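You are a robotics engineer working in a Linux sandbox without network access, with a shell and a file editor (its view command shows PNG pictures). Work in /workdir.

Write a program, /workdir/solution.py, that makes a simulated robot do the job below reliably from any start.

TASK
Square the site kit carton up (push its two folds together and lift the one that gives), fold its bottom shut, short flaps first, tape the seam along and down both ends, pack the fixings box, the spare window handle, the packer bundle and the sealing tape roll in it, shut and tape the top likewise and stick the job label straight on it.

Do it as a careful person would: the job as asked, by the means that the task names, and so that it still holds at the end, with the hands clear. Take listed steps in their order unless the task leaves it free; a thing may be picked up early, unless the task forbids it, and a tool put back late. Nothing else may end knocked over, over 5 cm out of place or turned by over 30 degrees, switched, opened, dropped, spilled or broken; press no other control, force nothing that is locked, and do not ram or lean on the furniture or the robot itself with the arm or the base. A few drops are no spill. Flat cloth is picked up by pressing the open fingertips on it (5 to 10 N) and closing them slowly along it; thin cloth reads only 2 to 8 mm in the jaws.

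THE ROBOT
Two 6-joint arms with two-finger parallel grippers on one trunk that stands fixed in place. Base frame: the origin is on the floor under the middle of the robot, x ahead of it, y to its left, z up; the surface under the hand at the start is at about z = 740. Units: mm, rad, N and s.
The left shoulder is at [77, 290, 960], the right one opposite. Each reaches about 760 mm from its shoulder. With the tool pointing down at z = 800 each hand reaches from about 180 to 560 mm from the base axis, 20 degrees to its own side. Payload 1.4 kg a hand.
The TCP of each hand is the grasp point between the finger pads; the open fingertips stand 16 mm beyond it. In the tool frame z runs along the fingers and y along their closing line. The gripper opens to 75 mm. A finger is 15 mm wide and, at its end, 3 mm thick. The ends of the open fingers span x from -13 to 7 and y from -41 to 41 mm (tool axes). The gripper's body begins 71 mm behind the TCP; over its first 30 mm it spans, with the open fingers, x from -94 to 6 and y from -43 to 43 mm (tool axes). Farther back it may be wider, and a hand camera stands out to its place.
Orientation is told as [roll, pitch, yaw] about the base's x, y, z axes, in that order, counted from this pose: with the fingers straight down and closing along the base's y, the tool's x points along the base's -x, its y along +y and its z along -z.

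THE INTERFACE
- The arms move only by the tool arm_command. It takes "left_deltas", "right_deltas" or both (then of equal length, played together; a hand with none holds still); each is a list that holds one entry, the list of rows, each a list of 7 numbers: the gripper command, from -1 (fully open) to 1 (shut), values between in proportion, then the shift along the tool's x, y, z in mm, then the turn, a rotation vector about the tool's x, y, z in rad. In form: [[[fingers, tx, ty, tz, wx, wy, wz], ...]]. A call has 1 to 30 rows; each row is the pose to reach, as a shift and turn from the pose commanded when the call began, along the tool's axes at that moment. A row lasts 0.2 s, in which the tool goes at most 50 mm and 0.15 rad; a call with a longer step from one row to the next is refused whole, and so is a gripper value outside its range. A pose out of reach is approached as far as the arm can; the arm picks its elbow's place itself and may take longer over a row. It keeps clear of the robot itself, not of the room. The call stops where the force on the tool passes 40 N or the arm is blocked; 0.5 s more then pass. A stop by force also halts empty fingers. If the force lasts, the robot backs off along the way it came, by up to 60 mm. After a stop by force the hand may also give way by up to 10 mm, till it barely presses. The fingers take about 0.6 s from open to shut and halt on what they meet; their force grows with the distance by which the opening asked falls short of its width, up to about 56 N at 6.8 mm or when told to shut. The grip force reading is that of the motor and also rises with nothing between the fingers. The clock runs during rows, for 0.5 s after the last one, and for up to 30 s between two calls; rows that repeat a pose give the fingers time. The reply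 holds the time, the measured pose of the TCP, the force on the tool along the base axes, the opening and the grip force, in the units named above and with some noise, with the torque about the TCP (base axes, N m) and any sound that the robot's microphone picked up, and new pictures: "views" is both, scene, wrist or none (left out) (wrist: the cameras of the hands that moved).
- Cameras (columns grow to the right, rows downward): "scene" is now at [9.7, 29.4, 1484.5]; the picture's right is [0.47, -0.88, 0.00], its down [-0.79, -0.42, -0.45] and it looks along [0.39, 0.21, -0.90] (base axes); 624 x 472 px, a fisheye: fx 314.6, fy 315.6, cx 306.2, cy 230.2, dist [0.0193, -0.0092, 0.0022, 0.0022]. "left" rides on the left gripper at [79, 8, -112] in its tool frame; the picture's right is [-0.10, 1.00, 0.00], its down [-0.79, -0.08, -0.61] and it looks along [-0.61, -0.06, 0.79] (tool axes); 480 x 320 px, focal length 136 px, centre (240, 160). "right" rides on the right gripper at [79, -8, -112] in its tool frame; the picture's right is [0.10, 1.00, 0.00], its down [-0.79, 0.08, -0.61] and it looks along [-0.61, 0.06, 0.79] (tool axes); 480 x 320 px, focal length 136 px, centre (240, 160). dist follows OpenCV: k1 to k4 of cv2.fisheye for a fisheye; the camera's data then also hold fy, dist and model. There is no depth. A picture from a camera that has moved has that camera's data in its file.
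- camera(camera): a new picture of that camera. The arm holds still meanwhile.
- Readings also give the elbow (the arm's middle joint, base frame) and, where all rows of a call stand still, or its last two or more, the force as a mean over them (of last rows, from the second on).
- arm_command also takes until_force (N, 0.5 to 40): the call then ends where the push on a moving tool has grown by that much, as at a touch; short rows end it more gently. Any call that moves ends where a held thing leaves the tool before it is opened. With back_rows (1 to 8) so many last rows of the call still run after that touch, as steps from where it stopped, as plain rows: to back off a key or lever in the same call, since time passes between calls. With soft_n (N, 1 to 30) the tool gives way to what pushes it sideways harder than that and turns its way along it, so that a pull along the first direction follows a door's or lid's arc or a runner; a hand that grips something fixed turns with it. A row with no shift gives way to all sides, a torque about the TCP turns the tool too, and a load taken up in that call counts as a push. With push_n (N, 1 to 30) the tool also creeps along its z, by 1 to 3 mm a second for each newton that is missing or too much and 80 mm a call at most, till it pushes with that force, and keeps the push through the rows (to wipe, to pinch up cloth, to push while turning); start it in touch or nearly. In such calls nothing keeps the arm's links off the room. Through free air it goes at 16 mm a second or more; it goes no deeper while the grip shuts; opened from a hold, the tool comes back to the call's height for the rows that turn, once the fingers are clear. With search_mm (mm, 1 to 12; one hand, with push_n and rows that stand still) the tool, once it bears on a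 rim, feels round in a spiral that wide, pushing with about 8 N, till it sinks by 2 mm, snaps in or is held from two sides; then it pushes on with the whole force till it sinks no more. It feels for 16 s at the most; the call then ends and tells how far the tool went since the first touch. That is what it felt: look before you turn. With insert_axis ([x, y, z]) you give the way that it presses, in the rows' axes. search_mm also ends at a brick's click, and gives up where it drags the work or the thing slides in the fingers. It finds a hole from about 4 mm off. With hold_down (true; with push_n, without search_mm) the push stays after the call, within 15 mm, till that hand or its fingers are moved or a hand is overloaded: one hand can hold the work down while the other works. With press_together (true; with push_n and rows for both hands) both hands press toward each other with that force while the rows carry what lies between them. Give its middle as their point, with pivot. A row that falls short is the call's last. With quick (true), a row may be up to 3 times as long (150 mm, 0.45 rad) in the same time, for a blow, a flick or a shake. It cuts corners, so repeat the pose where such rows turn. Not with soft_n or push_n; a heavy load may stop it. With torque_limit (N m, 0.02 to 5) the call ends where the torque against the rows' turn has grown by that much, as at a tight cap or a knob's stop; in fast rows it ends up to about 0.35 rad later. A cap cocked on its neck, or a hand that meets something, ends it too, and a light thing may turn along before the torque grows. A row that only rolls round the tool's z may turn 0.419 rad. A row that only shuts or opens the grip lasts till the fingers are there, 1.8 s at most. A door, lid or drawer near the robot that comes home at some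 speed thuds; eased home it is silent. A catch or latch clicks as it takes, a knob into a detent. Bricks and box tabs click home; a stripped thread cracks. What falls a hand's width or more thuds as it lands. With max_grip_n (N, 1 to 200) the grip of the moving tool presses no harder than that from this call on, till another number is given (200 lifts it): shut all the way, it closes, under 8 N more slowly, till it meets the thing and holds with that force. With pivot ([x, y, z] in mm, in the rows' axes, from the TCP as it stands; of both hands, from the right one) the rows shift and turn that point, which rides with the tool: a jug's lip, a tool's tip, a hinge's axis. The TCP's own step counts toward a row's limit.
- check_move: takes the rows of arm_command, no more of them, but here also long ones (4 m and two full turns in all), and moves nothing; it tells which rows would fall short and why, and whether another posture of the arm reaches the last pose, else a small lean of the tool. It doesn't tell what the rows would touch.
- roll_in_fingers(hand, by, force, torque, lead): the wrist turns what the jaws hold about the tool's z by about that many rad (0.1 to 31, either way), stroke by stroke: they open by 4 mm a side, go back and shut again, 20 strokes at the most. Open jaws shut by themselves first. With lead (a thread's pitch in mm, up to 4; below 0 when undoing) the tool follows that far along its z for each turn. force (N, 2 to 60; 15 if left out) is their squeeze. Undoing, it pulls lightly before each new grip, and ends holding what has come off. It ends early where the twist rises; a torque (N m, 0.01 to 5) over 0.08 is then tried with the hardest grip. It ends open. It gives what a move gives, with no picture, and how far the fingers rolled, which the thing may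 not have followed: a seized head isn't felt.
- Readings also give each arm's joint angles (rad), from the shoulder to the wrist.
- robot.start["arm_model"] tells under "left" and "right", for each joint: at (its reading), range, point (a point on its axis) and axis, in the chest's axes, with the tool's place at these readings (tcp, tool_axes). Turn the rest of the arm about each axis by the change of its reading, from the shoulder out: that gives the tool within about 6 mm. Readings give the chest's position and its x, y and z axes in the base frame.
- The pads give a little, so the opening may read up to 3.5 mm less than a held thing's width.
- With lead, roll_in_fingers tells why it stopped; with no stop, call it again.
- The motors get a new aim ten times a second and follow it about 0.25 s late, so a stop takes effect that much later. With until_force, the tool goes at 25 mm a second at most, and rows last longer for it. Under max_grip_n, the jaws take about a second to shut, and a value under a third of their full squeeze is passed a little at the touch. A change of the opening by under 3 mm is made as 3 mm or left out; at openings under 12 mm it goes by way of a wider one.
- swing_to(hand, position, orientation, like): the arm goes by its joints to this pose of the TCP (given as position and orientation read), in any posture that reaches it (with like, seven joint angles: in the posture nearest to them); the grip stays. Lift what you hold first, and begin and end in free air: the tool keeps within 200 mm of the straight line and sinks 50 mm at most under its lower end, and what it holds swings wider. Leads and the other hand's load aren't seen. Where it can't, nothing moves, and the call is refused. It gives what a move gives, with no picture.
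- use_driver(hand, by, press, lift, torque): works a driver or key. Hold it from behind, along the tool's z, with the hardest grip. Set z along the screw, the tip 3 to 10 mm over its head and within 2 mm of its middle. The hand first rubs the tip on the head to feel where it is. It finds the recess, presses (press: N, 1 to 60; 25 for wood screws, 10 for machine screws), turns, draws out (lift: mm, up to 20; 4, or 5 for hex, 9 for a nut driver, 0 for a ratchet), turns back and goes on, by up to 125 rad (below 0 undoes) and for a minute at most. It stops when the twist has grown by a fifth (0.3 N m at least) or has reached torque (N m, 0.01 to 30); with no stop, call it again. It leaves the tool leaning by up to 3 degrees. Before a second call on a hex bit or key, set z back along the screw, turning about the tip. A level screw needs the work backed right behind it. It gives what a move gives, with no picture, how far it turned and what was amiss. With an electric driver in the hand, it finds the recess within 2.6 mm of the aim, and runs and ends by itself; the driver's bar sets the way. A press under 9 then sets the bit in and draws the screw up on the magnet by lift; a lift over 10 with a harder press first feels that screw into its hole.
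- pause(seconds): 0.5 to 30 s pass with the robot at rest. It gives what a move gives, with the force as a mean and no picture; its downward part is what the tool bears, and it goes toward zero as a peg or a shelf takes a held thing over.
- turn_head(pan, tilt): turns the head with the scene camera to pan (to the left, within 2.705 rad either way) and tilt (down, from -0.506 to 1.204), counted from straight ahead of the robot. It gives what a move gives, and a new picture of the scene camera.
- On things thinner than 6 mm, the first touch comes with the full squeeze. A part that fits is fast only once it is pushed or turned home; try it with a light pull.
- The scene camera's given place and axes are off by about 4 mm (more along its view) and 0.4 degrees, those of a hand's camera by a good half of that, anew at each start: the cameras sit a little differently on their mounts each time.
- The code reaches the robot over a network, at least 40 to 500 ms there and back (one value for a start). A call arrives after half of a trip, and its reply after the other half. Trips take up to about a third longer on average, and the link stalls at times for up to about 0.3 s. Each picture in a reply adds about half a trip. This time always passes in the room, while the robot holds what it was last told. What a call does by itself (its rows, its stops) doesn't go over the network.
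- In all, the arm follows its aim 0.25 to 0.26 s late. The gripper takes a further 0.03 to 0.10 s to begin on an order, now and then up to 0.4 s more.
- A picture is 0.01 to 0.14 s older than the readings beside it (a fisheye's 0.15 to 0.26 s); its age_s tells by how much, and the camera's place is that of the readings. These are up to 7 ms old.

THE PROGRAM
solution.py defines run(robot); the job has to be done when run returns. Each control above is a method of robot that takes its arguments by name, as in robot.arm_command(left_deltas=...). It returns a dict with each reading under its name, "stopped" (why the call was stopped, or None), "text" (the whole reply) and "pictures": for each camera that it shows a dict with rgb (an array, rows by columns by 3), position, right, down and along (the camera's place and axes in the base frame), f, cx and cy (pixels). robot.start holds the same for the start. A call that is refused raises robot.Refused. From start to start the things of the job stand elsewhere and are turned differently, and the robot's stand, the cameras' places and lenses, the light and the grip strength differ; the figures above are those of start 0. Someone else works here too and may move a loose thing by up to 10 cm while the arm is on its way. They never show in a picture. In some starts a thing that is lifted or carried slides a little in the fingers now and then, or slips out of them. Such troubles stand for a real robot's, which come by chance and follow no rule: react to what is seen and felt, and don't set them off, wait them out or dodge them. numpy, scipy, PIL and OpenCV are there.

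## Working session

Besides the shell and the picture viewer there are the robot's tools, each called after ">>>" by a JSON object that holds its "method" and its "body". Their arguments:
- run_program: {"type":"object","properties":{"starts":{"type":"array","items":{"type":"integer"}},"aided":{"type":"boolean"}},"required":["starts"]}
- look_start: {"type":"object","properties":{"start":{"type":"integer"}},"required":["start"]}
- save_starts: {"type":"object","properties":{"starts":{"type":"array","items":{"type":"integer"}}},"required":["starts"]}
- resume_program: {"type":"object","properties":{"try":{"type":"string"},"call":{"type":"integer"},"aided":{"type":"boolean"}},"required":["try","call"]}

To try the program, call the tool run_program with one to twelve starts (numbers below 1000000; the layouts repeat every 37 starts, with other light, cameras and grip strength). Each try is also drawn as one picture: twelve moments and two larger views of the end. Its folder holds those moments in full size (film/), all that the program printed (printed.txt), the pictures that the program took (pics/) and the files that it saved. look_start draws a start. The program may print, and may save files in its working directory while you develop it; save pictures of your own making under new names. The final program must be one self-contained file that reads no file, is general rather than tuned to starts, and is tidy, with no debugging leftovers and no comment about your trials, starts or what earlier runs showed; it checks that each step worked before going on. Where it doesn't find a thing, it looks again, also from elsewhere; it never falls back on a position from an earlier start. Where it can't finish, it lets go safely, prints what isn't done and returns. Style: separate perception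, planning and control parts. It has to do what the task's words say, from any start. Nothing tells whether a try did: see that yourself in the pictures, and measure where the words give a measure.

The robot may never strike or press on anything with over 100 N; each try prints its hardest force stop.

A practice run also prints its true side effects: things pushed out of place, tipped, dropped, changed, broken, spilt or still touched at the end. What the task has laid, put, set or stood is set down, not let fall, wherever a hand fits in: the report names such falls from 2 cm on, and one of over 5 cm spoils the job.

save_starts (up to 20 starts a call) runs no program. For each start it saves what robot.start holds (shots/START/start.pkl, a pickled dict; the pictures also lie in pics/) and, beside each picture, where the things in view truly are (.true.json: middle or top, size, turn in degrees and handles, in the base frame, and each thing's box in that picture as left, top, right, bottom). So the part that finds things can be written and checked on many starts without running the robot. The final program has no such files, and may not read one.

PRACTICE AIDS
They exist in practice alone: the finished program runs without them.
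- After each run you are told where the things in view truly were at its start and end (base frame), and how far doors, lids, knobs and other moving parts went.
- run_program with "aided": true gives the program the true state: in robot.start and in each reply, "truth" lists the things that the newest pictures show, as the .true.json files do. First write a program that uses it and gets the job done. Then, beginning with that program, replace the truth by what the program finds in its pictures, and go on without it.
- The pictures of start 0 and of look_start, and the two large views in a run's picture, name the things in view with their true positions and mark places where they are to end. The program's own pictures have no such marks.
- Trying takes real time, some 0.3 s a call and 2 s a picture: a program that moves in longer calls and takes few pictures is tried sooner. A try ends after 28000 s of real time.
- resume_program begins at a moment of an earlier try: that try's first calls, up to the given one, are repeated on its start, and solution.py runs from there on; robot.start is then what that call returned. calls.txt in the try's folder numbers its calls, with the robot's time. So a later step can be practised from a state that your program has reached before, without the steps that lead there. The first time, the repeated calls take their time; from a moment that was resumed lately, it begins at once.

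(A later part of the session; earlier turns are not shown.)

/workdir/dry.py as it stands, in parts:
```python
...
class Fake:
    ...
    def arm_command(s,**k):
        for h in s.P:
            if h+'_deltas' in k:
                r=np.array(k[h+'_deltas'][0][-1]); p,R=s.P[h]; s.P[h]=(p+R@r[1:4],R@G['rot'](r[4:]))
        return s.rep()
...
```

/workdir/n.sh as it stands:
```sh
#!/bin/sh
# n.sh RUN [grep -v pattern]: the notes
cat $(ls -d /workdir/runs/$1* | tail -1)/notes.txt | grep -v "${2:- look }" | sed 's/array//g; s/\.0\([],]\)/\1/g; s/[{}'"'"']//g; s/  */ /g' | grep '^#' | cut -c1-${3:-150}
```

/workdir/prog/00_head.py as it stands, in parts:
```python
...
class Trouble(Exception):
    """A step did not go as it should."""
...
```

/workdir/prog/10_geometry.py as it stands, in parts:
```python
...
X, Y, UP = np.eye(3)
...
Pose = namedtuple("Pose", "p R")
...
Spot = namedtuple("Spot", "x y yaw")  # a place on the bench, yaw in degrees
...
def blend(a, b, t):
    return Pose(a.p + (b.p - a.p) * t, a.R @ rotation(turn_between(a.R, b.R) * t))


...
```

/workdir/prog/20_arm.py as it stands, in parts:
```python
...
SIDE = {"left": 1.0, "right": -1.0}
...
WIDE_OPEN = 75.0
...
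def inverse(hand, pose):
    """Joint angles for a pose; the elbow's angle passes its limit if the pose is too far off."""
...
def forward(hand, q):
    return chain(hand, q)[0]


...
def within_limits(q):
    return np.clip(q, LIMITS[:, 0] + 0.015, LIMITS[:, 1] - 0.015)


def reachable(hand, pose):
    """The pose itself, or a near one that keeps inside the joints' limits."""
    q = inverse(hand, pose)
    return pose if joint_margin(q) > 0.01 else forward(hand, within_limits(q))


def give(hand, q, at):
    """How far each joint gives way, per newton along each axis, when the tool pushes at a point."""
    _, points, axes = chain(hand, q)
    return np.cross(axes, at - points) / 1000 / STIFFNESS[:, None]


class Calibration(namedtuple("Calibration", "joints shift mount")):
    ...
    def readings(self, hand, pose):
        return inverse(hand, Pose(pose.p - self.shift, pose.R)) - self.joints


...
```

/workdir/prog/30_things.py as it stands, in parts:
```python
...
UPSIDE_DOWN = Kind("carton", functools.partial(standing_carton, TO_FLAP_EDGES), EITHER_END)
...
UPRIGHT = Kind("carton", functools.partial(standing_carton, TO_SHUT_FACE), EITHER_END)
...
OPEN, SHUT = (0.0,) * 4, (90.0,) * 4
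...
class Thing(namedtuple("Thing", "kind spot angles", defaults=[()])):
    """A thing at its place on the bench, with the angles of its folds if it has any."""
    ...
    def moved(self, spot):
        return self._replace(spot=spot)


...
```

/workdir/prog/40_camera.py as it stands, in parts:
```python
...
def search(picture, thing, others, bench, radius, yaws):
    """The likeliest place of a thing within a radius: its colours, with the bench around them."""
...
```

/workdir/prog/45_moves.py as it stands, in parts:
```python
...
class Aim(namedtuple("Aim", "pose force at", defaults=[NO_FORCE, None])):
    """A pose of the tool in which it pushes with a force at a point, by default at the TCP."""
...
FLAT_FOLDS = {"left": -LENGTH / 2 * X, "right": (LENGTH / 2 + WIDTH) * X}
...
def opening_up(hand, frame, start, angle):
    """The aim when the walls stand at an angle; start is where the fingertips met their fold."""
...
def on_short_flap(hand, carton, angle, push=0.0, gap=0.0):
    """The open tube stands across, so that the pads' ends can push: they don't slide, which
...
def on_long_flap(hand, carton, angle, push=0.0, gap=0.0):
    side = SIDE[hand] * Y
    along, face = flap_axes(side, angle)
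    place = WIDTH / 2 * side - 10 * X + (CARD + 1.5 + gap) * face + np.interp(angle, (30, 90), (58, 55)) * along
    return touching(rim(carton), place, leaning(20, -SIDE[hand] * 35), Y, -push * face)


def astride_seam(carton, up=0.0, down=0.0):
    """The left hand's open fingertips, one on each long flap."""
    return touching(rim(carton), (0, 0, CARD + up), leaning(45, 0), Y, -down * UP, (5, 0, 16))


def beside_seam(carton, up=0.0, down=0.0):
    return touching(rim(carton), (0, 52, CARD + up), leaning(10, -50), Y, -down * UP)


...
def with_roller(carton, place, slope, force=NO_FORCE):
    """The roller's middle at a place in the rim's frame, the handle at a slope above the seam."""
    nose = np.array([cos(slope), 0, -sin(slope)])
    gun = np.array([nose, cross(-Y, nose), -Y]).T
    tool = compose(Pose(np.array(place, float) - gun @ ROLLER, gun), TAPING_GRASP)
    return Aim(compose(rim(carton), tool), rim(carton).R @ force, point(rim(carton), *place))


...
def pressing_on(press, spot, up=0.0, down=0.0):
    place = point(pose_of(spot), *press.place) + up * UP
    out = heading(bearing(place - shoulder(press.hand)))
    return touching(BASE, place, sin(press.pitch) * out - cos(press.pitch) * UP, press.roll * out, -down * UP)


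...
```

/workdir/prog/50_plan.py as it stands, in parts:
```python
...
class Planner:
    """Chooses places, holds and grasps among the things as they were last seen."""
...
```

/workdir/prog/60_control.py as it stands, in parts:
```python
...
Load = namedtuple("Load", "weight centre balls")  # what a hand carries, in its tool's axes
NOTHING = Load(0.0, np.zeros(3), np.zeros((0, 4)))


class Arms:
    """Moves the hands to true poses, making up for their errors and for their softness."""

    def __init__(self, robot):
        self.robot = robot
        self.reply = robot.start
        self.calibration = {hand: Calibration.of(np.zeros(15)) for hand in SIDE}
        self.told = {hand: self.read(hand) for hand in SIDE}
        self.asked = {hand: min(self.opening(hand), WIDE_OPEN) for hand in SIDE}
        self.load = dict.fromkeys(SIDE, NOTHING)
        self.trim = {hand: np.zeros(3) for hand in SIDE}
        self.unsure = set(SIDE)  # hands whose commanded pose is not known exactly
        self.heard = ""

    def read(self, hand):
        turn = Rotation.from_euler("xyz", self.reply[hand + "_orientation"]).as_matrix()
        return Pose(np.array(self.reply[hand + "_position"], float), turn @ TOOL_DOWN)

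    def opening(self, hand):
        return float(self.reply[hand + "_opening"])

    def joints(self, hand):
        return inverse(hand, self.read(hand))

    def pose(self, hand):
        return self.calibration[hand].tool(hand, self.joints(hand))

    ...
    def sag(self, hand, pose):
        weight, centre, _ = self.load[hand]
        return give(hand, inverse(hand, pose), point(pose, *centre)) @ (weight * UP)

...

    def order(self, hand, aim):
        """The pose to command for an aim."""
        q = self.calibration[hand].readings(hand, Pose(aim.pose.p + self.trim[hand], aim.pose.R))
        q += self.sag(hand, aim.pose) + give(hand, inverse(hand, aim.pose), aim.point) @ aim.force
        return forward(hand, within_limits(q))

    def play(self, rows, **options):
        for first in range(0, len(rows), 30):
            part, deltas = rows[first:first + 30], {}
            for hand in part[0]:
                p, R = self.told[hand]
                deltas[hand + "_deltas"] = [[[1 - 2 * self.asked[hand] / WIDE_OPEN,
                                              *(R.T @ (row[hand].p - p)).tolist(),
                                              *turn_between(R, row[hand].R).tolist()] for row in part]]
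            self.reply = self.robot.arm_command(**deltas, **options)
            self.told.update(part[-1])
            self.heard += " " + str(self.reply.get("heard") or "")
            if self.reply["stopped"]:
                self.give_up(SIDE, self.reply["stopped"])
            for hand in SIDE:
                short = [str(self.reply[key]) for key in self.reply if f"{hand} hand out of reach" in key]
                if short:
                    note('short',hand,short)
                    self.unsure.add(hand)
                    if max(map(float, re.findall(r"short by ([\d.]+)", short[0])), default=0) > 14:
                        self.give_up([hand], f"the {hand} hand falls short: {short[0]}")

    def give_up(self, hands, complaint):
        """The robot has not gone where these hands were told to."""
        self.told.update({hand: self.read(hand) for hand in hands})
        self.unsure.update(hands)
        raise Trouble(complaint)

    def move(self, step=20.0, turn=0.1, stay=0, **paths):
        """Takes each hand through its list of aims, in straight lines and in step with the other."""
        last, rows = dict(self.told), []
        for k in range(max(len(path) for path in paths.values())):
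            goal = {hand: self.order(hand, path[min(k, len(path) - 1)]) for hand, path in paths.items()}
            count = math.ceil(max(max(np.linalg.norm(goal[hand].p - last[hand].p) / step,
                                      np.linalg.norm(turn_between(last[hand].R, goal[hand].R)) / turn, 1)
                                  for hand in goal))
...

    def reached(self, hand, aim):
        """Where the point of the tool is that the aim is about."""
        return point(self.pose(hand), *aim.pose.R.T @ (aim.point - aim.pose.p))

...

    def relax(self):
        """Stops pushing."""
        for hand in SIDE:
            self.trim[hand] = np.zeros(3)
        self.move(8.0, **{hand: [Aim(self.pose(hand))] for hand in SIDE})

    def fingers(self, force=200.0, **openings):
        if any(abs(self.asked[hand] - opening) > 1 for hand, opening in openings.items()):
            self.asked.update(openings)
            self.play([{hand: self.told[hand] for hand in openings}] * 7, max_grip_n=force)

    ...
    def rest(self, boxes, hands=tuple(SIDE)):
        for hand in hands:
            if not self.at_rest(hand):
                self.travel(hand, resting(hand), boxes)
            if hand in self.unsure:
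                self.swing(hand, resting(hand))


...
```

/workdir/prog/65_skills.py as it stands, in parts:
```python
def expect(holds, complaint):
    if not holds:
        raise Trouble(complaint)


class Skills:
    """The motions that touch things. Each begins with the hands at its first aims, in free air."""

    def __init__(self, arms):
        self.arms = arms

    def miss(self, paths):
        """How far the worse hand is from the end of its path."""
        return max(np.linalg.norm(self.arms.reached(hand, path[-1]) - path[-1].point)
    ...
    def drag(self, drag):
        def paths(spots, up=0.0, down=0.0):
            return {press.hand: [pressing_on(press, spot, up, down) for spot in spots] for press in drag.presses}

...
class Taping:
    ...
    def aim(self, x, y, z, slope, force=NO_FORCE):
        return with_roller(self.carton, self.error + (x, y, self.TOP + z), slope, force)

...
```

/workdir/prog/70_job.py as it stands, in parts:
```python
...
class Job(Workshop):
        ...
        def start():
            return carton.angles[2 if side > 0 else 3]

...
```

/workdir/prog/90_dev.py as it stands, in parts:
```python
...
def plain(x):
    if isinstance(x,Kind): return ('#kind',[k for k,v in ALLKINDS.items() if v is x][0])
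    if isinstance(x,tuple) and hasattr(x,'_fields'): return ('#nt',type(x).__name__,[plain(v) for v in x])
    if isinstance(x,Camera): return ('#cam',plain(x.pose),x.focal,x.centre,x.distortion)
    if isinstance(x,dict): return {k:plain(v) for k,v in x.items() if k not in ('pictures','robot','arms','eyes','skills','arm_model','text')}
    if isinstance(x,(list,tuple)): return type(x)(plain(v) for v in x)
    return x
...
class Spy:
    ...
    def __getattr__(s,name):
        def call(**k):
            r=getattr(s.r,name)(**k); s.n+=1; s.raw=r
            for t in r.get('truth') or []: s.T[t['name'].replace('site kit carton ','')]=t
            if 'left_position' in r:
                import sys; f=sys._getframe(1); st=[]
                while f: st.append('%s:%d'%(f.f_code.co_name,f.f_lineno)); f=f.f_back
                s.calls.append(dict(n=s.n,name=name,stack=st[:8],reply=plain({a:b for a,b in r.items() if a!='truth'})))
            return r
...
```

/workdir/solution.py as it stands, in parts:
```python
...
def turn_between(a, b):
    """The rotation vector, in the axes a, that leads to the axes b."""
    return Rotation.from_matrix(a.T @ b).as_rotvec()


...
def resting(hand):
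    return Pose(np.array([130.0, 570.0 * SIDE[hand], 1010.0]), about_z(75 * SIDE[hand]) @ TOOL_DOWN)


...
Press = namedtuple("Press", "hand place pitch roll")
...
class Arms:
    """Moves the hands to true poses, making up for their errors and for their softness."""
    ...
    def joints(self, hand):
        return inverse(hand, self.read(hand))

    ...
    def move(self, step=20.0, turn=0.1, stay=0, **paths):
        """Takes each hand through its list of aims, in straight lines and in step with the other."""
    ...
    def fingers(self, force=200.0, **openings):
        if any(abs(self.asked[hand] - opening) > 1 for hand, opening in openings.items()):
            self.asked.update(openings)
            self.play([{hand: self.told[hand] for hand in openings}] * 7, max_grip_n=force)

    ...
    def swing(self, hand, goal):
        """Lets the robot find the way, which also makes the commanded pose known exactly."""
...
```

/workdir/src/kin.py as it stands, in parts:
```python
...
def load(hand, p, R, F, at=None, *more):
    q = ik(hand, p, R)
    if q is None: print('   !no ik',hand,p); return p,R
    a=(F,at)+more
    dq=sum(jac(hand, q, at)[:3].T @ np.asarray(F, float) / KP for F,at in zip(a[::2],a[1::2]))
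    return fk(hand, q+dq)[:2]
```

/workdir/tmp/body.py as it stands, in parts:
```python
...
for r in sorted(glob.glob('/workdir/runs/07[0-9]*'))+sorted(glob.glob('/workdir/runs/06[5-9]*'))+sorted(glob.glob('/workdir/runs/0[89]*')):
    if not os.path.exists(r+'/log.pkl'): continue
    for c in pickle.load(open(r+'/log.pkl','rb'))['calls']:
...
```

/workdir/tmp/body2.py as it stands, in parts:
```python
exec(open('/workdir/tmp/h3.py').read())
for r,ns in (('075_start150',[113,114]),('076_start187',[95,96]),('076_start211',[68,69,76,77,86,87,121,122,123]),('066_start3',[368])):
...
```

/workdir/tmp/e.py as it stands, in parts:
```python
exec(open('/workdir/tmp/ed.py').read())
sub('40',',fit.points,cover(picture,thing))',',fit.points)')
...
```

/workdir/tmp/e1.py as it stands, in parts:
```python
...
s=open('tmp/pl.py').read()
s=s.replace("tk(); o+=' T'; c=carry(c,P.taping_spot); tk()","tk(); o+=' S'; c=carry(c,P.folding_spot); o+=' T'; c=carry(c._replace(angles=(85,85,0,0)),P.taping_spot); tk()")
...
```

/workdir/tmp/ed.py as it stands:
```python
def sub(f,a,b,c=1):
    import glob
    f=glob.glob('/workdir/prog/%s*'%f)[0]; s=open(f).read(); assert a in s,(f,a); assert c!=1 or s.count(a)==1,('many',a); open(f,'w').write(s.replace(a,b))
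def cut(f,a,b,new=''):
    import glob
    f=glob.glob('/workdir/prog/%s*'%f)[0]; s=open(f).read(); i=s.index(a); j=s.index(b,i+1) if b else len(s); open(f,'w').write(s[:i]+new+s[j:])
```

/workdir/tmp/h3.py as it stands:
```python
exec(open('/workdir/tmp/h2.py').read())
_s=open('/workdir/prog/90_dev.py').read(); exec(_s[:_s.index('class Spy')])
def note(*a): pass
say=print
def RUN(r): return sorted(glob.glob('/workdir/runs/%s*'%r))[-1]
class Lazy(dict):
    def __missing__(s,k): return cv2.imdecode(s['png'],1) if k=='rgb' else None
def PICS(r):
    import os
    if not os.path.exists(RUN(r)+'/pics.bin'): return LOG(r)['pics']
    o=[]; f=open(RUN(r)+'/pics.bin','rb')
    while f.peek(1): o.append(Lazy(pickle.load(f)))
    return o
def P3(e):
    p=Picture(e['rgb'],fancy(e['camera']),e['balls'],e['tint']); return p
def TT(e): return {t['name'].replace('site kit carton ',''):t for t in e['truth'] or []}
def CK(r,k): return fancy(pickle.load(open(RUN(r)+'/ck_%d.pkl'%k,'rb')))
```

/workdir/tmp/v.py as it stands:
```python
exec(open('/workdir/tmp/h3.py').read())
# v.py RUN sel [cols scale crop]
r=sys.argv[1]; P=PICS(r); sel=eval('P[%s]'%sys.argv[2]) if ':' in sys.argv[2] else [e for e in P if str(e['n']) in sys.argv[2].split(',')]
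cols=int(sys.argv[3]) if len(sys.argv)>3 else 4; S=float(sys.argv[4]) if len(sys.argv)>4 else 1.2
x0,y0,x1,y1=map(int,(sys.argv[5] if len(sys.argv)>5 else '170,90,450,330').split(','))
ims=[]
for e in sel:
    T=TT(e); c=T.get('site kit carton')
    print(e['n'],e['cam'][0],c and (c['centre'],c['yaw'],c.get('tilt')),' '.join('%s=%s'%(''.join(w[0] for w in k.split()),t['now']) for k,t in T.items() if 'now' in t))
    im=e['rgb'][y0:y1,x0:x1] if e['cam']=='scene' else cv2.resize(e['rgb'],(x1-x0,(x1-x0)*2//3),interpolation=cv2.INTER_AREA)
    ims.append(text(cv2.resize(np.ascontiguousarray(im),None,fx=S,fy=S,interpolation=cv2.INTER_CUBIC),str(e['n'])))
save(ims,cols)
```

>>> {"method": "run_program", "body": {"starts": [186]}}

```text
start 186: the program ran to its end; ended at 38 s after 17 calls; force stops 1, the hardest at 43 N; side effects: none; picture: runs/078_start186/film.png
truly, at the start (base frame, mm): fixings box middle [315.0, 66.0, 756.0], turned 29.0 degrees; site kit carton inside top [439.0, -61.0, 818.0], turned -103.0 degrees; spare window handle middle [501.0, 311.0, 749.0], turned 83.0 degrees; packer bundle middle [262.0, 224.0, 752.0], turned 74.0 degrees; sealing tape roll middle [438.0, 157.0, 750.0], turned 148.0 degrees; job label middle [602.0, 171.0, 815.0], turned -109.0 degrees; site kit carton front bottom flap middle [396.0, -50.0, 742.0], turned to 0.0 degrees (shut 90.0, open 0.0); site kit carton left bottom flap middle [408.0, -17.0, 748.0], turned to 0.0 degrees (shut 90.0, open 0.0); site kit carton back bottom flap middle [362.0, -196.0, 751.0], turned to 0.0 degrees (shut 90.0, open 0.0); site kit carton left wall middle [488.0, -36.0, 748.0], turned to 2.0 degrees (shut 90.0, open 0.0); site kit carton back wall middle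 [446.0, -216.0, 751.0], turned to 178.0 degrees (shut 90.0, open 0.0); label feeder middle [627.0, 163.0, 777.0], turned -109.0 degrees; site kit carton left top flap middle [569.0, -55.0, 748.0], turned to 0.0 degrees (shut 90.0, open 0.0); site kit carton back top flap middle [530.0, -236.0, 751.0], turned to 0.0 degrees (shut 90.0, open 0.0)
truly, at the end (base frame, mm): fixings box middle [315.0, 66.0, 756.0], turned 29.0 degrees; site kit carton inside top [439.0, -61.0, 818.0], turned -103.0 degrees; spare window handle middle [501.0, 311.0, 749.0], turned 83.0 degrees; packer bundle middle [262.0, 224.0, 752.0], turned 74.0 degrees; sealing tape roll middle [438.0, 157.0, 750.0], turned 148.0 degrees; job label middle [602.0, 171.0, 815.0], turned -109.0 degrees; red tape gun middle [501.0, -468.0, 769.0], turned 3.0 degrees; site kit carton left bottom flap middle [408.0, -17.0, 748.0], turned to 0.0 degrees (shut 90.0, open 0.0); site kit carton front bottom flap middle [396.0, -50.0, 742.0], turned to 0.0 degrees (shut 90.0, open 0.0); site kit carton right wall middle [437.0, -251.0, 744.0], turned to 2.0 degrees (shut 90.0, open 0.0); site kit carton back top flap middle [530.0, -236.0, 751.0], turned to 0.0 degrees (shut 90.0, open 0.0); site kit carton left wall middle [488.0, -36.0, 748.0], turned to 2.0 degrees (shut 90.0, open 0.0); site kit carton back wall middle [446.0, -216.0, 751.0], turned to 178.0 degrees (shut 90.0, open 0.0); site kit carton right bottom flap middle [357.0, -231.0, 744.0], turned to -0.0 degrees (shut 90.0, open 0.0); site kit carton back bottom flap middle [362.0, -196.0, 751.0], turned to 0.0 degrees (shut 90.0, open 0.0); label feeder middle [627.0, 163.0, 777.0], turned -109.0 degrees
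truly, parts that move: site kit carton front bottom flap turns from 90 (shut) to 0 (open) degrees: 0 at the start, 0 to 0 on the way, 0 at the end; site kit carton left bottom flap turns from 90 (shut) to 0 (open) degrees: 0 at the start, 0 to 0 on the way, 0 at the end; site kit carton back bottom flap turns from 90 (shut) to 0 (open) degrees: 0 at the start, 0 to 0 on the way, 0 at the end; site kit carton left wall turns from 90 (shut) to 0 (open) degrees: 2 at the start, 2 to 2 on the way, 2 at the end; site kit carton back wall turns from 90 (shut) to 0 (open) degrees: 178 at the start, 178 to 178 on the way, 178 at the end; site kit carton left top flap turns from 90 (shut) to 0 (open) degrees: 0 at the start, 0 to 0 on the way, 0 at the end; site kit carton back top flap turns from 90 (shut) to 0 (open) degrees: 0 at the start, 0 to 0 on the way, 0 at the end; site kit carton right wall turns from 90 (shut) to 0 (open) degrees: 2 at the start, 2 to 2 on the way, 2 at the end
les: [-0.393, 0.902, 0.0, 0.628, 1.525, 1.581, -0.387]
right_elbow: [269.8, -387.0, 1124.1]
right hand out of reach, approached as far as the arm can: row 1 (row 1: joint 4 at its end (1 is at t
back t6.4 read-told [-210.9   -5.9  -20.5] [ 1.5 -2.9  0.3] None []
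swing t8.4 read-told [0.8 0.5 4.2] [-0.1 -1.  -0.4] None []
far t9.4 read-told [  63.9   -5.6 -197.1] [ 1.2 -4.2 -0.4] None ['row 1 (row 1: joint 4 at its end (1 is at the shoulder); short by 10.0 mm and 0.0 rad)']
clock: 9.4
left_position: [307.6, 135.1, 956.2]
left_orientation: [-0.016, -0.021, -0.004]
left_force: [0.5, 0.3, 1.4]
left_torque: [0.0, 0.04, -0.01]
left_opening: 75.0
left_gripper_force: 0.1
left_joint angles: [0.513, 0.22, 0.0, 1.672, 1.225, 1.567, 0.51]
left_elbow: [126.9, 262.1, 1218.0]
right_position: [463.9, -485.6, 952.9]
right_orientation: [-0.022, -0.074, 0.007]
right_force: [1.1, -1.0, 0.8]
right_torque: [0.04, -0.01, 0.01]
right_opening: 75.0
right_gripper_force: 0.0
right_joint angles: [-0.394, 0.876, 0.0, 0.667, 1.52, 1.562, -0.401]
right_elbow: [265.9, -386.1, 1129.0]
right hand out of reach, approached as far as the arm can: row 1 (row 1: joint 4 at its end (1 is at the shou
back t13.1 read-told [  62.   -11.  -141.3] [ 0.5 -2.5 -0.3] None []
swing t14.4 read-told [4.7 2.2 6.1] [ 0.2 -1.7  0.1] None []
tiny swing t15.4 read-told [-0.5  0.8  1.8] [-0.1 -0.1  0. ] None []
low t19.1 read-told [-1.6  1.3 -3.1] [-0.5  0.6 -0.1] None []
z765 t22.0 read-told [ 3.5 -0.1  4.4] [-0.2 -0.7 -0.1] None []
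swing t23.0 read-told [-0.1  0.2  0.3] [-0.1 -0.1 -0. ] None []
z756 t25.9 read-told [ 2.2 -0.2  4. ] [-0.2 -0.4 -0.1] None []
swing t26.9 read-told [-0.1 -0.   0.2] [ 0.  -0.   0.1] None []
z720 t29.8 read-told [ 5.1 -1.2 33.6] [-0.6 -0.5 -0.1] None []
swing t30.9 read-told [0.3 0.3 2.1] [-0.1 -0.   0.1] None []
push t33.8 read-told [ -2.7   0.3 156.8] [-1.2  2.9  0.1] stopped in row 10 (right hand): the force on the tool passed its limit at 43 N (the readings are from after the stop); the commanded pose is now the measured one []
clock: 33.8
left_position: [307.6, 135.1, 956.2]
left_orientation: [-0.016, -0.021, -0.004]
left_force: [0.2, 1.1, -0.1]
left_torque: [-0.03, -0.03, -0.01]
left_opening: 75.0
left_gripper_force: 0.1
left_joint angles: [0.513, 0.22, 0.0, 1.672, 1.225, 1.567, 0.51]
left_elbow: [126.9, 262.1, 1218.0]
right_position: [327.3, -379.7, 756.8]
right_orientation: [0.021, 0.051, -0.002]
right_force: [-0.1, 
up t37.5 read-told [0.5 0.5 2.1] [ 0.7 -2.6  0.2] None []
```

```bash
cd /workdir; python3 - <<'E'
exec(open('/workdir/tmp/h4.py').read())
def defl(h,a):
    q=inverse(h,a.pose); dq=give(h,q,a.point)@a.force; return np.linalg.norm(forward(h,q+dq).p-a.pose.p).round(), np.abs(dq).max().round(2)
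d=CK('077_start218',1)['job']; P=Planner(d['bench'],d['things']); c=d['things']['carton']
m,dr=P.drag(c,Spot(500,-175,-90))
for pr in dr.presses: print('drag',pr.hand,defl(pr.hand,pressing_on(pr,c.spot,0,7)))
for sp in (Spot(380,-200,-70),Spot(500,-175,-90),Spot(420,-100,-90)):
    f=c.moved(sp); print('open',sp,[[defl(h,opening_up(h,f.frame,FLAT_FOLDS[h],a)) for a in (0,30,100)] for h in SIDE])
for k in (Thing(UPSIDE_DOWN,Spot(435,-40,-19),SHUT),Thing(UPRIGHT,Spot(380,-120,-19),SHUT)):
    print('hold',defl('left',astride_seam(k,0,18)),defl('left',beside_seam(k,0,18)))
    print('tape',defl('right',with_roller(k,(125,0,-45),88,-9*X)),defl('right',with_roller(k,(0,0,15),60,-7*UP)),defl('right',with_roller(k,(-125,0,-45),43,7*X)))
    print('flap',[defl(h,on_short_flap(h,k,60,10)) for h in SIDE],[defl(h,on_long_flap(h,k,60,10)) for h in SIDE])
for c in LOG('077_start218')['calls']:
    if c['n'] in (159,160): R=c['reply']; print(R['clock'],R['right_position'],R['right_force'],R['stopped'])
E
```

```text
drag left (np.float64(87.0), np.float64(0.12))
drag right (np.float64(32.0), np.float64(0.04))
open Spot(x=380, y=-200, yaw=-70) [[(np.float64(118.0), np.float64(0.3)), (np.float64(45.0), np.float64(0.13)), (np.float64(13.0), np.float64(0.02))], [(np.float64(119.0), np.float64(0.31)), (np.float64(58.0), np.float64(0.14)), (np.float64(32.0), np.float64(0.07))]]
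open Spot(x=500, y=-175, yaw=-90) [[(np.float64(88.0), np.float64(0.17)), (np.float64(38.0), np.float64(0.07)), (np.float64(21.0), np.float64(0.02))], [(np.float64(109.0), np.float64(0.31)), (np.float64(53.0), np.float64(0.15)), (np.float64(30.0), np.float64(0.08))]]
open Spot(x=420, y=-100, yaw=-90) [[(np.float64(74.0), np.float64(0.18)), (np.float64(30.0), np.float64(0.07)), (np.float64(14.0), np.float64(0.02))], [(np.float64(92.0), np.float64(0.32)), (np.float64(44.0), np.float64(0.15)), (np.float64(24.0), np.float64(0.08))]]
hold (np.float64(129.0), np.float64(0.24)) (np.float64(93.0), np.float64(0.25))
tape (np.float64(85.0), np.float64(0.25)) (np.float64(76.0), np.float64(0.18)) (np.float64(38.0), np.float64(0.13))
flap [(np.float64(33.0), np.float64(0.05)), (np.float64(79.0), np.float64(0.14))] [(np.float64(39.0), np.float64(0.05)), (np.float64(34.0), np.float64(0.04))]
hold (np.float64(130.0), np.float64(0.21)) (np.float64(101.0), np.float64(0.23))
tape (np.float64(84.0), np.float64(0.28)) (np.float64(69.0), np.float64(0.18)) (np.float64(39.0), np.float64(0.13))
flap [(np.float64(27.0), np.float64(0.04)), (np.float64(67.0), np.float64(0.15))] [(np.float64(42.0), np.float64(0.05)), (np.float64(27.0), np.float64(0.03))]
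323.6 [476.5, -437.6, 777.4] [0.5, 0.2, 0.9] None
328.1 [471.8, -437.2, 769.9] [-0.2, 1.7, 0.0] stopped in row 17 (left hand): the arm was blocked; the commanded pose is now the measured one
```

```bash
cd /workdir && cat prog/[0-8]*.py > solution.py && cat >> solution.py <<'E'

def note(*a): pass
say=print
np.set_printoptions(precision=2, suppress=True)
def run(robot):
    A=Arms(robot); h='left'
    for hand in SIDE: A.swing(hand,resting(hand))
    A.fingers(left=0.0)
    for place,pitch,roll,first in (((548,-182,750),45,1,0),((548,-182,750),45,1,7),((548,-182,750),55,1,0),((500,-160,750),45,1,0),((460,-170,750),34,1,0)):
        pr=Press(h,np.array([0,0,place[2]-740.]),pitch,roll); sp=Spot(*place[:2],0)
        A.swing(h,pressing_on(pr,sp,130).pose); A.move(10,**{h:[pressing_on(pr,sp,10)]}); o=''
        try:
            for F in np.arange(first or 2,22,2.):
                a=pressing_on(pr,sp,0,F); A.move(6.,0.06,1,**{h:[a]}); r=A.reply
                o+=' [%d: %.0f/%.2f F%.0f]'%(F,np.linalg.norm(A.read(h).p-A.told[h].p),np.linalg.norm(turn_between(A.read(h).R,A.told[h].R)),r['left_force'][2])
        except Trouble as e: o+=' %d %s'%(F,str(e)[:60])
        print(place,pitch,A.joints(h),o)
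        A.swing(h,A.read(h)); A.move(10,**{h:[pressing_on(pr,sp,130)]})
E
```

```text
(no output)
```

>>> {"method": "run_program", "body": {"starts": [218]}}

```text
start 218: the program ran to its end; ended at 93 s after 47 calls; force stops 0; side effects: none; picture: runs/079_start218/film.png
truly, at the start (base frame, mm): fixings box middle [427.0, -51.0, 756.0], turned 178.0 degrees; site kit carton inside top [523.0, -228.0, 818.0], turned -125.0 degrees; spare window handle middle [541.0, 84.0, 749.0], turned 176.0 degrees; packer bundle middle [570.0, 174.0, 752.0], turned -31.0 degrees; sealing tape roll middle [413.0, 70.0, 750.0], turned 38.0 degrees; job label middle [686.0, 85.0, 815.0], turned -93.0 degrees; site kit carton back bottom flap middle [402.0, -326.0, 751.0], turned to 0.0 degrees (shut 90.0, open 0.0); site kit carton right bottom flap middle [385.0, -357.0, 744.0], turned to -0.0 degrees (shut 90.0, open 0.0); site kit carton front bottom flap middle [487.0, -203.0, 742.0], turned to 0.0 degrees (shut 90.0, open 0.0); site kit carton left bottom flap middle [510.0, -176.0, 748.0], turned to 0.0 degrees (shut 90.0, open 0.0); site kit carton back wall middle [473.0, -375.0, 751.0], turned to 178.0 degrees (shut 90.0, open 0.0); site kit carton left wall middle [578.0, -223.0, 748.0], turned to 2.0 degrees (shut 90.0, open 0.0); site kit carton back top flap middle [544.0, -424.0, 751.0], turned to 0.0 degrees (shut 90.0, open 0.0)
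truly, at the end (base frame, mm): fixings box middle [427.0, -51.0, 756.0], turned 178.0 degrees; site kit carton inside top [526.0, -230.0, 819.0], turned -125.0 degrees; spare window handle middle [541.0, 84.0, 749.0], turned 176.0 degrees; packer bundle middle [570.0, 174.0, 752.0], turned -31.0 degrees; sealing tape roll middle [413.0, 70.0, 750.0], turned 38.0 degrees; job label middle [686.0, 85.0, 815.0], turned -93.0 degrees; site kit carton left bottom flap middle [514.0, -178.0, 748.0], turned to 0.4 degrees (shut 90.0, open 0.0); site kit carton front bottom flap middle [490.0, -205.0, 742.0], turned to -0.0 degrees (shut 90.0, open 0.0); site kit carton left wall middle [581.0, -226.0, 748.0], turned to 2.0 degrees (shut 90.0, open 0.0); site kit carton back bottom flap middle [403.0, -327.0, 751.0], turned to 0.0 degrees (shut 90.0, open 0.0); site kit carton right bottom flap middle [386.0, -357.0, 744.0], turned to -0.0 degrees (shut 90.0, open 0.0); site kit carton back wall middle [473.0, -377.0, 751.0], turned to 178.0 degrees (shut 90.0, open 0.0); site kit carton left top flap middle [648.0, -274.0, 748.0], turned to 0.0 degrees (shut 90.0, open 0.0); site kit carton right wall middle [453.0, -405.0, 744.0], turned to 2.0 degrees (shut 90.0, open 0.0); site kit carton back top flap middle [544.0, -427.0, 751.0], turned to 0.0 degrees (shut 90.0, open 0.0); label feeder middle [712.0, 84.0, 777.0], turned -93.0 degrees
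truly, parts that move: site kit carton back bottom flap turns from 90 (shut) to 0 (open) degrees: 0 at the start, 0 to 0 on the way, 0 at the end; site kit carton right bottom flap turns from 90 (shut) to 0 (open) degrees: -0 at the start, -0 to -0 on the way, -0 at the end; site kit carton front bottom flap turns from 90 (shut) to 0 (open) degrees: 0 at the start, 0 to 0 on the way, -0 at the end; site kit carton left bottom flap turns from 90 (shut) to 0 (open) degrees: 0 at the start, 0 to 0.4 on the way, 0.4 at the end; site kit carton back wall turns from 90 (shut) to 0 (open) degrees: 178 at the start, 178 to 178 on the way, 178 at the end; site kit carton left wall turns from 90 (shut) to 0 (open) degrees: 2 at the start, 2 to 2 on the way, 2 at the end; site kit carton back top flap turns from 90 (shut) to 0 (open) degrees: 0 at the start, 0 to 0 on the way, 0 at the end; site kit carton left top flap turns from 90 (shut) to 0 (open) degrees: 0 at the start, 0 to 0 on the way, 0 at the end
(548, -182, 750) 45 [ 0.86  1.29  0.92  0.14  1.62 -1.52]  [2: 22/0.04 F3] [4: 45/0.10 F4] [6: 68/0.16 F8] [8: 91/0.22 F10] 10 stopped in row 5 (left hand): the arm was blocked; the comma
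(548, -182, 750) 45 [ 0.86  1.29  0.92  0.16  1.63 -1.51]  [7: 78/0.18 F9] [9: 100/0.24 F10] 11 stopped in row 5 (left hand): the arm was blocked; the comma
(548, -182, 750) 55 [ 0.86  1.25  1.18 -0.24  1.63 -1.52]  [2: 24/0.05 F2] [4: 48/0.11 F5] [6: 73/0.18 F6] 8 stopped in row 6 (left hand): the arm was blocked; the comma
(500, -160, 750) 45 [ 0.89  1.08  1.36 -0.09  1.64 -1.52]  [2: 20/0.04 F2] [4: 41/0.10 F5] [6: 62/0.16 F5] [8: 83/0.22 F8] 10 stopped in row 5 (left hand): the arm was blocked; the comma
(460, -170, 750) 34 [ 0.95  1.09  1.23  0.26  1.62 -1.51]  [2: 14/0.03 F0] [4: 25/0.06 F3] [6: 44/0.11 F7] [8: 62/0.16 F7] [10: 79/0.21 F9] [12: 97/0.26 F12] 14 stopped in row 5 (left hand): the arm was blocked (hand on s
```

```bash
cd /workdir; sed -n 1,36p prog/00_head.py; grep -n "^def \|^class " prog/10_geometry.py | cut -d: -f2 | tr '\n' ' '; python3 - <<'E'
exec(open('/workdir/tmp/ed.py').read())
cut('60','    def order(self, hand, aim):','    def reached(self','''    def order(self, hand, aim):
        """The pose to command for an aim. If it lay too far off, the arm would count as blocked."""
        q = self.calibration[hand].readings(hand, Pose(aim.pose.p + self.trim[hand], aim.pose.R))
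        bend = give(hand, inverse(hand, aim.pose), aim.point) @ aim.force
        lag = np.linalg.norm(forward(hand, q + bend).p - forward(hand, q).p)
        bend *= min(1.0, (45 + 4.2 * np.linalg.norm(aim.force)) / max(lag, 1.0))
        return forward(hand, within_limits(q + self.sag(hand, aim.pose) + bend))

    def row(self, hand, pose):
        p, R = self.told[hand]
        return [1 - 2 * self.asked[hand] / WIDE_OPEN, *(R.T @ (pose.p - p)).tolist(),
                *turn_between(R, pose.R).tolist()]

    def play(self, rows, **options):
        """A row that falls short ends its call. If that is by little, the rest are played on."""
        while rows:
            rows = [dict(self.told), *paced(self.told, rows[0], 48.0, 0.145), *rows[1:]]
            self.reply = self.robot.arm_command(**options, **{
                hand + "_deltas": [[self.row(hand, row[hand]) for row in rows[1:31]]] for hand in rows[1]})
            self.heard += " " + str(self.reply.get("heard") or "")
            if self.reply["stopped"]:
                self.told, self.unsure = {hand: self.read(hand) for hand in SIDE}, set(SIDE)
                raise Trouble(self.reply["stopped"])
            shorts = shortfalls(self.reply)
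            last = min((short.row for short in shorts.values()), default=len(rows[1:31]))
            self.told.update(rows[last])
            for hand, short in shorts.items():
                note('short',hand,short)
                self.told[hand] = stopped_at(rows[last - 1][hand], rows[last][hand], short)
                self.unsure.add(hand)
            for hand, short in shorts.items():
                expect(short.mm < 20 and short.rad < 0.1, f"the {hand} hand falls short ({short.why})")
            rows = rows[last + 1:]

    def move(self, step=20.0, turn=0.1, stay=0, **paths):
        """Takes each hand through its list of aims, in straight lines and in step with the other."""
        last, rows = self.told, []
        for k in range(max(len(path) for path in paths.values())):
            goal = {hand: self.order(hand, path[min(k, len(path) - 1)]) for hand, path in paths.items()}
            rows += [{hand: reachable(hand, pose) for hand, pose in row.items()}
                     for row in paced(last, goal, step, turn)]
            last = goal
        self.play(rows + rows[-1:] * stay)

''')
sub('60','''NOTHING = Load(0.0, np.zeros(3), np.zeros((0, 4)))
''','''NOTHING = Load(0.0, np.zeros(3), np.zeros((0, 4)))
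Shortfall = namedtuple("Shortfall", "row why mm rad")


def expect(holds, complaint):
    if not holds:
        raise Trouble(complaint)


def paced(start, goal, step, turn):
    """Rows that take the hands from some poses to others, in steps and turns no longer than these."""
    count = math.ceil(max(max(np.linalg.norm(goal[hand].p - start[hand].p) / step,
                              np.linalg.norm(turn_between(start[hand].R, goal[hand].R)) / turn, 1)
                          for hand in goal))
    return [{hand: blend(start[hand], goal[hand], n / count) for hand in goal} for n in range(1, count + 1)]


def shortfalls(reply):
    found = {hand: re.search(r"row (\\d+): ([^;]*); short by ([\\d.]+) mm and ([\\d.]+) rad", str(reply[key]))
             for hand in SIDE for key in reply if f"{hand} hand out of reach" in key}
    return {hand: Shortfall(int(match[1]), match[2], float(match[3]), float(match[4]))
            for hand, match in found.items() if match}


def stopped_at(start, goal, short):
    """Where a hand is left on its way from one row to the next."""
    whole = np.linalg.norm(goal.p - start.p) + 200 * np.linalg.norm(turn_between(start.R, goal.R))
    return blend(goal, start, min(1.0, (short.mm + 200 * short.rad) / max(whole, 1.0)))
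''')
cut('65','def expect(','class Skills')
cut('60','    def relax(self):','    def fingers(','''    def relax(self):
        """Stops pushing."""
        for hand in SIDE:
            self.trim[hand] = np.zeros(3)
        self.move(8.0, **{hand: [Aim(self.pose(hand))] for hand in SIDE})

''')
sub('60','''        self.trim[hand] = np.zeros(3)
        here = within_limits(''','''        self.trim[hand] = np.zeros(3)
        if hand in self.unsure:
            with contextlib.suppress(self.robot.Refused):
                self.swing(hand, self.pose(hand))
        here = within_limits(''')
sub('60','''            if hand in self.unsure:
                self.swing(hand, resting(hand))
''','')
sub('90',"s.calls.append(dict(n=s.n,","s.calls.append(dict(told=s.job and plain(dict(s.job.arms.told)),n=s.n,")
E
grep -h "out of reach" runs/077*/calls.txt | head -3; python3 - <<'E'
exec(open('/workdir/tmp/h3.py').read())
import collections
C=collections.Counter()
for r in glob.glob('/workdir/runs/07[567]*'):
    for c in pickle.load(open(r+'/log.pkl','rb'))['calls']:
        R=c['reply']
        for k in R:
            if 'out of' in k: C[k,re.sub(r'[\d.]+','N',str(R[k]))]+=1
for k,v in C.items(): print(v,k)
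E
```

```text
"""Erects, packs, tapes and labels the site kit carton.

The file has these parts: geometry; models of the robot and of the things; perception;
planning; control; and the job, which ties them together. Lengths are in mm, forces in N,
joint angles in rad and all other angles in degrees.
"""

import contextlib
import functools
import itertools
import math
import re
from collections import namedtuple

import cv2
import numpy as np
from scipy.optimize import minimize
from scipy.spatial.distance import cdist
from scipy.spatial.transform import Rotation

TABLE = 740.0


class Trouble(Exception):
    """A step did not go as it should."""


class Choice(namedtuple("Choice", "merit option")):
    """The best option that was found, or None, and how good it is."""

    def option_or(self, complaint):
        if self.option is None:
            raise Trouble(complaint)
        return self.option


def sin(degrees) def cos(degrees) def wrap(degrees, period=360.0) def cross(a, b) def unit(v) def heading(degrees) def bearing(v) def about_z(degrees) def about_x(degrees) def about_y(degrees) def rotation(vector) def turn_between(a, b) def tool_axes(along, closing) def leaning(x, y) def pose_of(spot, z=TABLE) def spot_of(frame) def point(frame, *local) def compose(frame, local) def seen_from(frame, pose) def raised(pose, height) def blend(a, b, t) def between(a, b, t) def apart(a, b) def near(a, b, distance, turn) def block(frame, low, high) def corners(box) def fill(box, radius) def gap_to_boxes(balls, boxes) def gap_between_balls(a, b) def gap_on_bench(a, b) 1 ('right hand out of reach, approached as far as the arm can', "row N (row N: the arm can't take that pose from this posture; short by N mm and N rad)")
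12 ('right hand out of reach, approached as far as the arm can', "row N (row N: the arm would meet the robot's body; short by N mm and N rad)")
7 ('left hand out of reach, approached as far as the arm can', "row N (row N: the arm would meet the robot's body; short by N mm and N rad)")
5 ('left hand out of reach, approached as far as the arm can', 'row N (row N: joint N at its end (N is at the shoulder); short by N mm and N rad)')
12 ('right hand out of reach, approached as far as the arm can', 'row N (row N: joint N at its end (N is at the shoulder); short by N mm and N rad)')
1 ('left hand out of reach, approached as far as the arm can', "row N (row N: the arm can't take that pose from this posture; short by N mm and N rad)")
1 ('right hand out of reach, approached as far as the arm can', 'row N (row N: the arm is stretched; short by N mm and N rad)')
2 ('right hand out of reach, approached as far as the arm can', 'row N (row N: the arm would meet the other arm; short by N mm and N rad)')
2 ('left hand out of reach, approached as far as the arm can', 'row N (row N: the arm would meet the other arm; short by N mm and N rad)')
```

```bash
cd /workdir && ./n.sh 077_start202 'follow\|bend' 130 | awk -F'[# ]' '$2>=205' | grep -v "find [fwps]" | sed 's/(leaf[^)]*), //'; python3 tmp/v.py 077_start202 224,231,238,252,273,281 3 1.3 150,60,470,340
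```

```text
#207 confirm carton None [ 0.3 0.1 -0.1] [85. 85. 4.5 -0.5] 0.73 172
#214 pinch 2.90
#221 find carton 0 [415.2 -72.1 -18.9] [85. 85. 2.1 -0.8] 1.00 0.67 181 0
#221 find carton 0 [445.4 -25.4 -81.6] [85. 85. 3.9 -0.7] 1.00 0.16 174 0
#221 find carton 130 [414.7 -71.5 -19. ] [85. 85. 2.4 -1.2] 0.8336824 0.67 180 0
#221 find carton 130 [ 385.7 -77.8 -110.6] [85. 85. 4.1 -0.5] 0.72150064 0.26 175 0
#221 look [(cart, [415, -72, -19]), (tape, [578, -534, 11]), (labe, [716, 132, -0]), (fixi, [434, 399, 7])
#224 confirm carton None [ 7.2 -2. 0.7] [85. 85. 0.8 -0.3] 0.45 82
#224 TROUBLE the carton has been moved
#228 find carton 0 [414.3 -73.9 -19. ] [85. 85. 0.5 0.6] 1.00 0.78 210 0
#228 look [(cart, [414, -74, -19]), (tape, [578, -534, 11]), (labe, [717, 132, -0]), (fixi, [434, 399, 7])
#229 find carton 0 [414.1 -74.4 -19. ] [85. 85. -0. 1.2] 1.00 0.78 211 0
#229 find carton 130 [414.1 -74.4 -19. ] [85. 85. -0. 1.2] 0.83871907 0.78 211 0
#229 look [(cart, [414, -74, -19]), (tape, [578, -534, 11]), (labe, [716, 132, -1]), (fixi, [434, 399, 7])
#232 confirm carton None [ 4.9 -2.5 -1. ] [85. 85. -1. 1.2] 0.55 94
#239 pinch 2.90
#248 find carton 0 [409.1 -83.6 -19.6] [85. 85. 21. 0.7] 1.00 0.77 240 0
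#248 find carton 130 [408.7 -83.5 -19.6] [85. 85. 20.9 0.8] 0.82961833 0.76 240 0
#248 look [(cart, [409, -84, -20]), (tape, [578, -534, 11]), (labe, [716, 132, -1]), (fixi, [434, 399, 7])
#252 confirm carton None [ 0.2 -2.1 1.1] [85. 85. 21. 0.7] 0.12 48
#252 TROUBLE the carton has been moved
#256 find carton 0 [408.9 -83.5 -19.7] [85. 85. 20.5 0.7] 1.00 0.76 240 0
#256 find carton 130 [408.9 -83.5 -19.7] [85. 85. 20.5 0.7] 0.82893467 0.76 240 0
#256 look [(cart, [409, -83, -20]), (tape, [578, -534, 11]), (labe, [716, 132, -0]), (fixi, [434, 399, 7])
#257 find carton 0 [408.9 -83.5 -19.6] [85. 85. 20.3 0.7] 1.00 0.76 240 0
#257 find carton 130 [408.9 -83.5 -19.6] [85. 85. 20.3 0.7] 0.82786274 0.76 240 0
#257 look [(cart, [409, -84, -20]), (tape, [578, -534, 11]), (labe, [716, 132, -0]), (fixi, [434, 399, 7])
#257 shift 0.34 [426 -80 -19] (0, left: 65, right: 65)
#261 confirm carton None [-0. 0.4 -0.2] [85. 85. 20.3 0.4] 0.73 214
#262 spread -2.65
#263 spread -2.49
#264 spread -3.09
#269 find carton 0 [424.2 -83.9 -18.1] [85. 85. 20.3 0.6] 1.00 0.77 209 0
#269 find carton 0 [423.4 -83.6 -18.1] [85. 85. 20.3 0.7] 1.00 0.76 209 0
#269 find carton 130 [424.1 -83.8 -18.1] [85. 85. 20.3 0.6] 0.8412527 0.77 209 0
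#269 find carton 130 [424.2 -83.9 -18.1] [85. 85. 20.3 0.6] 0.8338189 0.77 209 0
#269 look [(cart, [424, -84, -18]), (tape, [578, -534, 11]), (labe, [716, 132, -0]), (fixi, [434, 399, 7])
#273 confirm carton None [ 1.9 -2.9 0.4] [85. 85. 20.3 0.6] 0.18 49
#273 TROUBLE the carton has been moved
#277 find carton 0 [424.2 -83.9 -18. ] [85. 85. 20.4 0.7] 1.00 0.77 209 0
#277 find carton 130 [424.2 -83.9 -18. ] [85. 85. 20.4 0.7] 0.8370026 0.77 209 0
#277 look [(cart, [424, -84, -18]), (tape, [578, -534, 11]), (labe, [716, 132, -0]), (fixi, [434, 399, 7])
#278 find carton 0 [424.2 -83.9 -18. ] [85. 85. 20.4 0.7] 1.00 0.77 209 0
#278 find carton 130 [424.2 -83.9 -18. ] [85. 85. 20.4 0.7] 0.8378711 0.77 209 0
#278 look [(cart, [424, -84, -18]), (tape, [578, -534, 11]), (labe, [716, 132, -0]), (fixi, [434, 399, 7])
#281 confirm carton None [ 1.9 -2.9 0.4] [85. 85. 20.4 0.7] 0.18 49
#281 TROUBLE the carton has been moved
#281 FAILED in 5 fold the bottom long flaps Trouble(the carton has been moved)
#281 Traceback (most recent call last):
224 s None 
252 s None 
273 s None 
281 s None 
```

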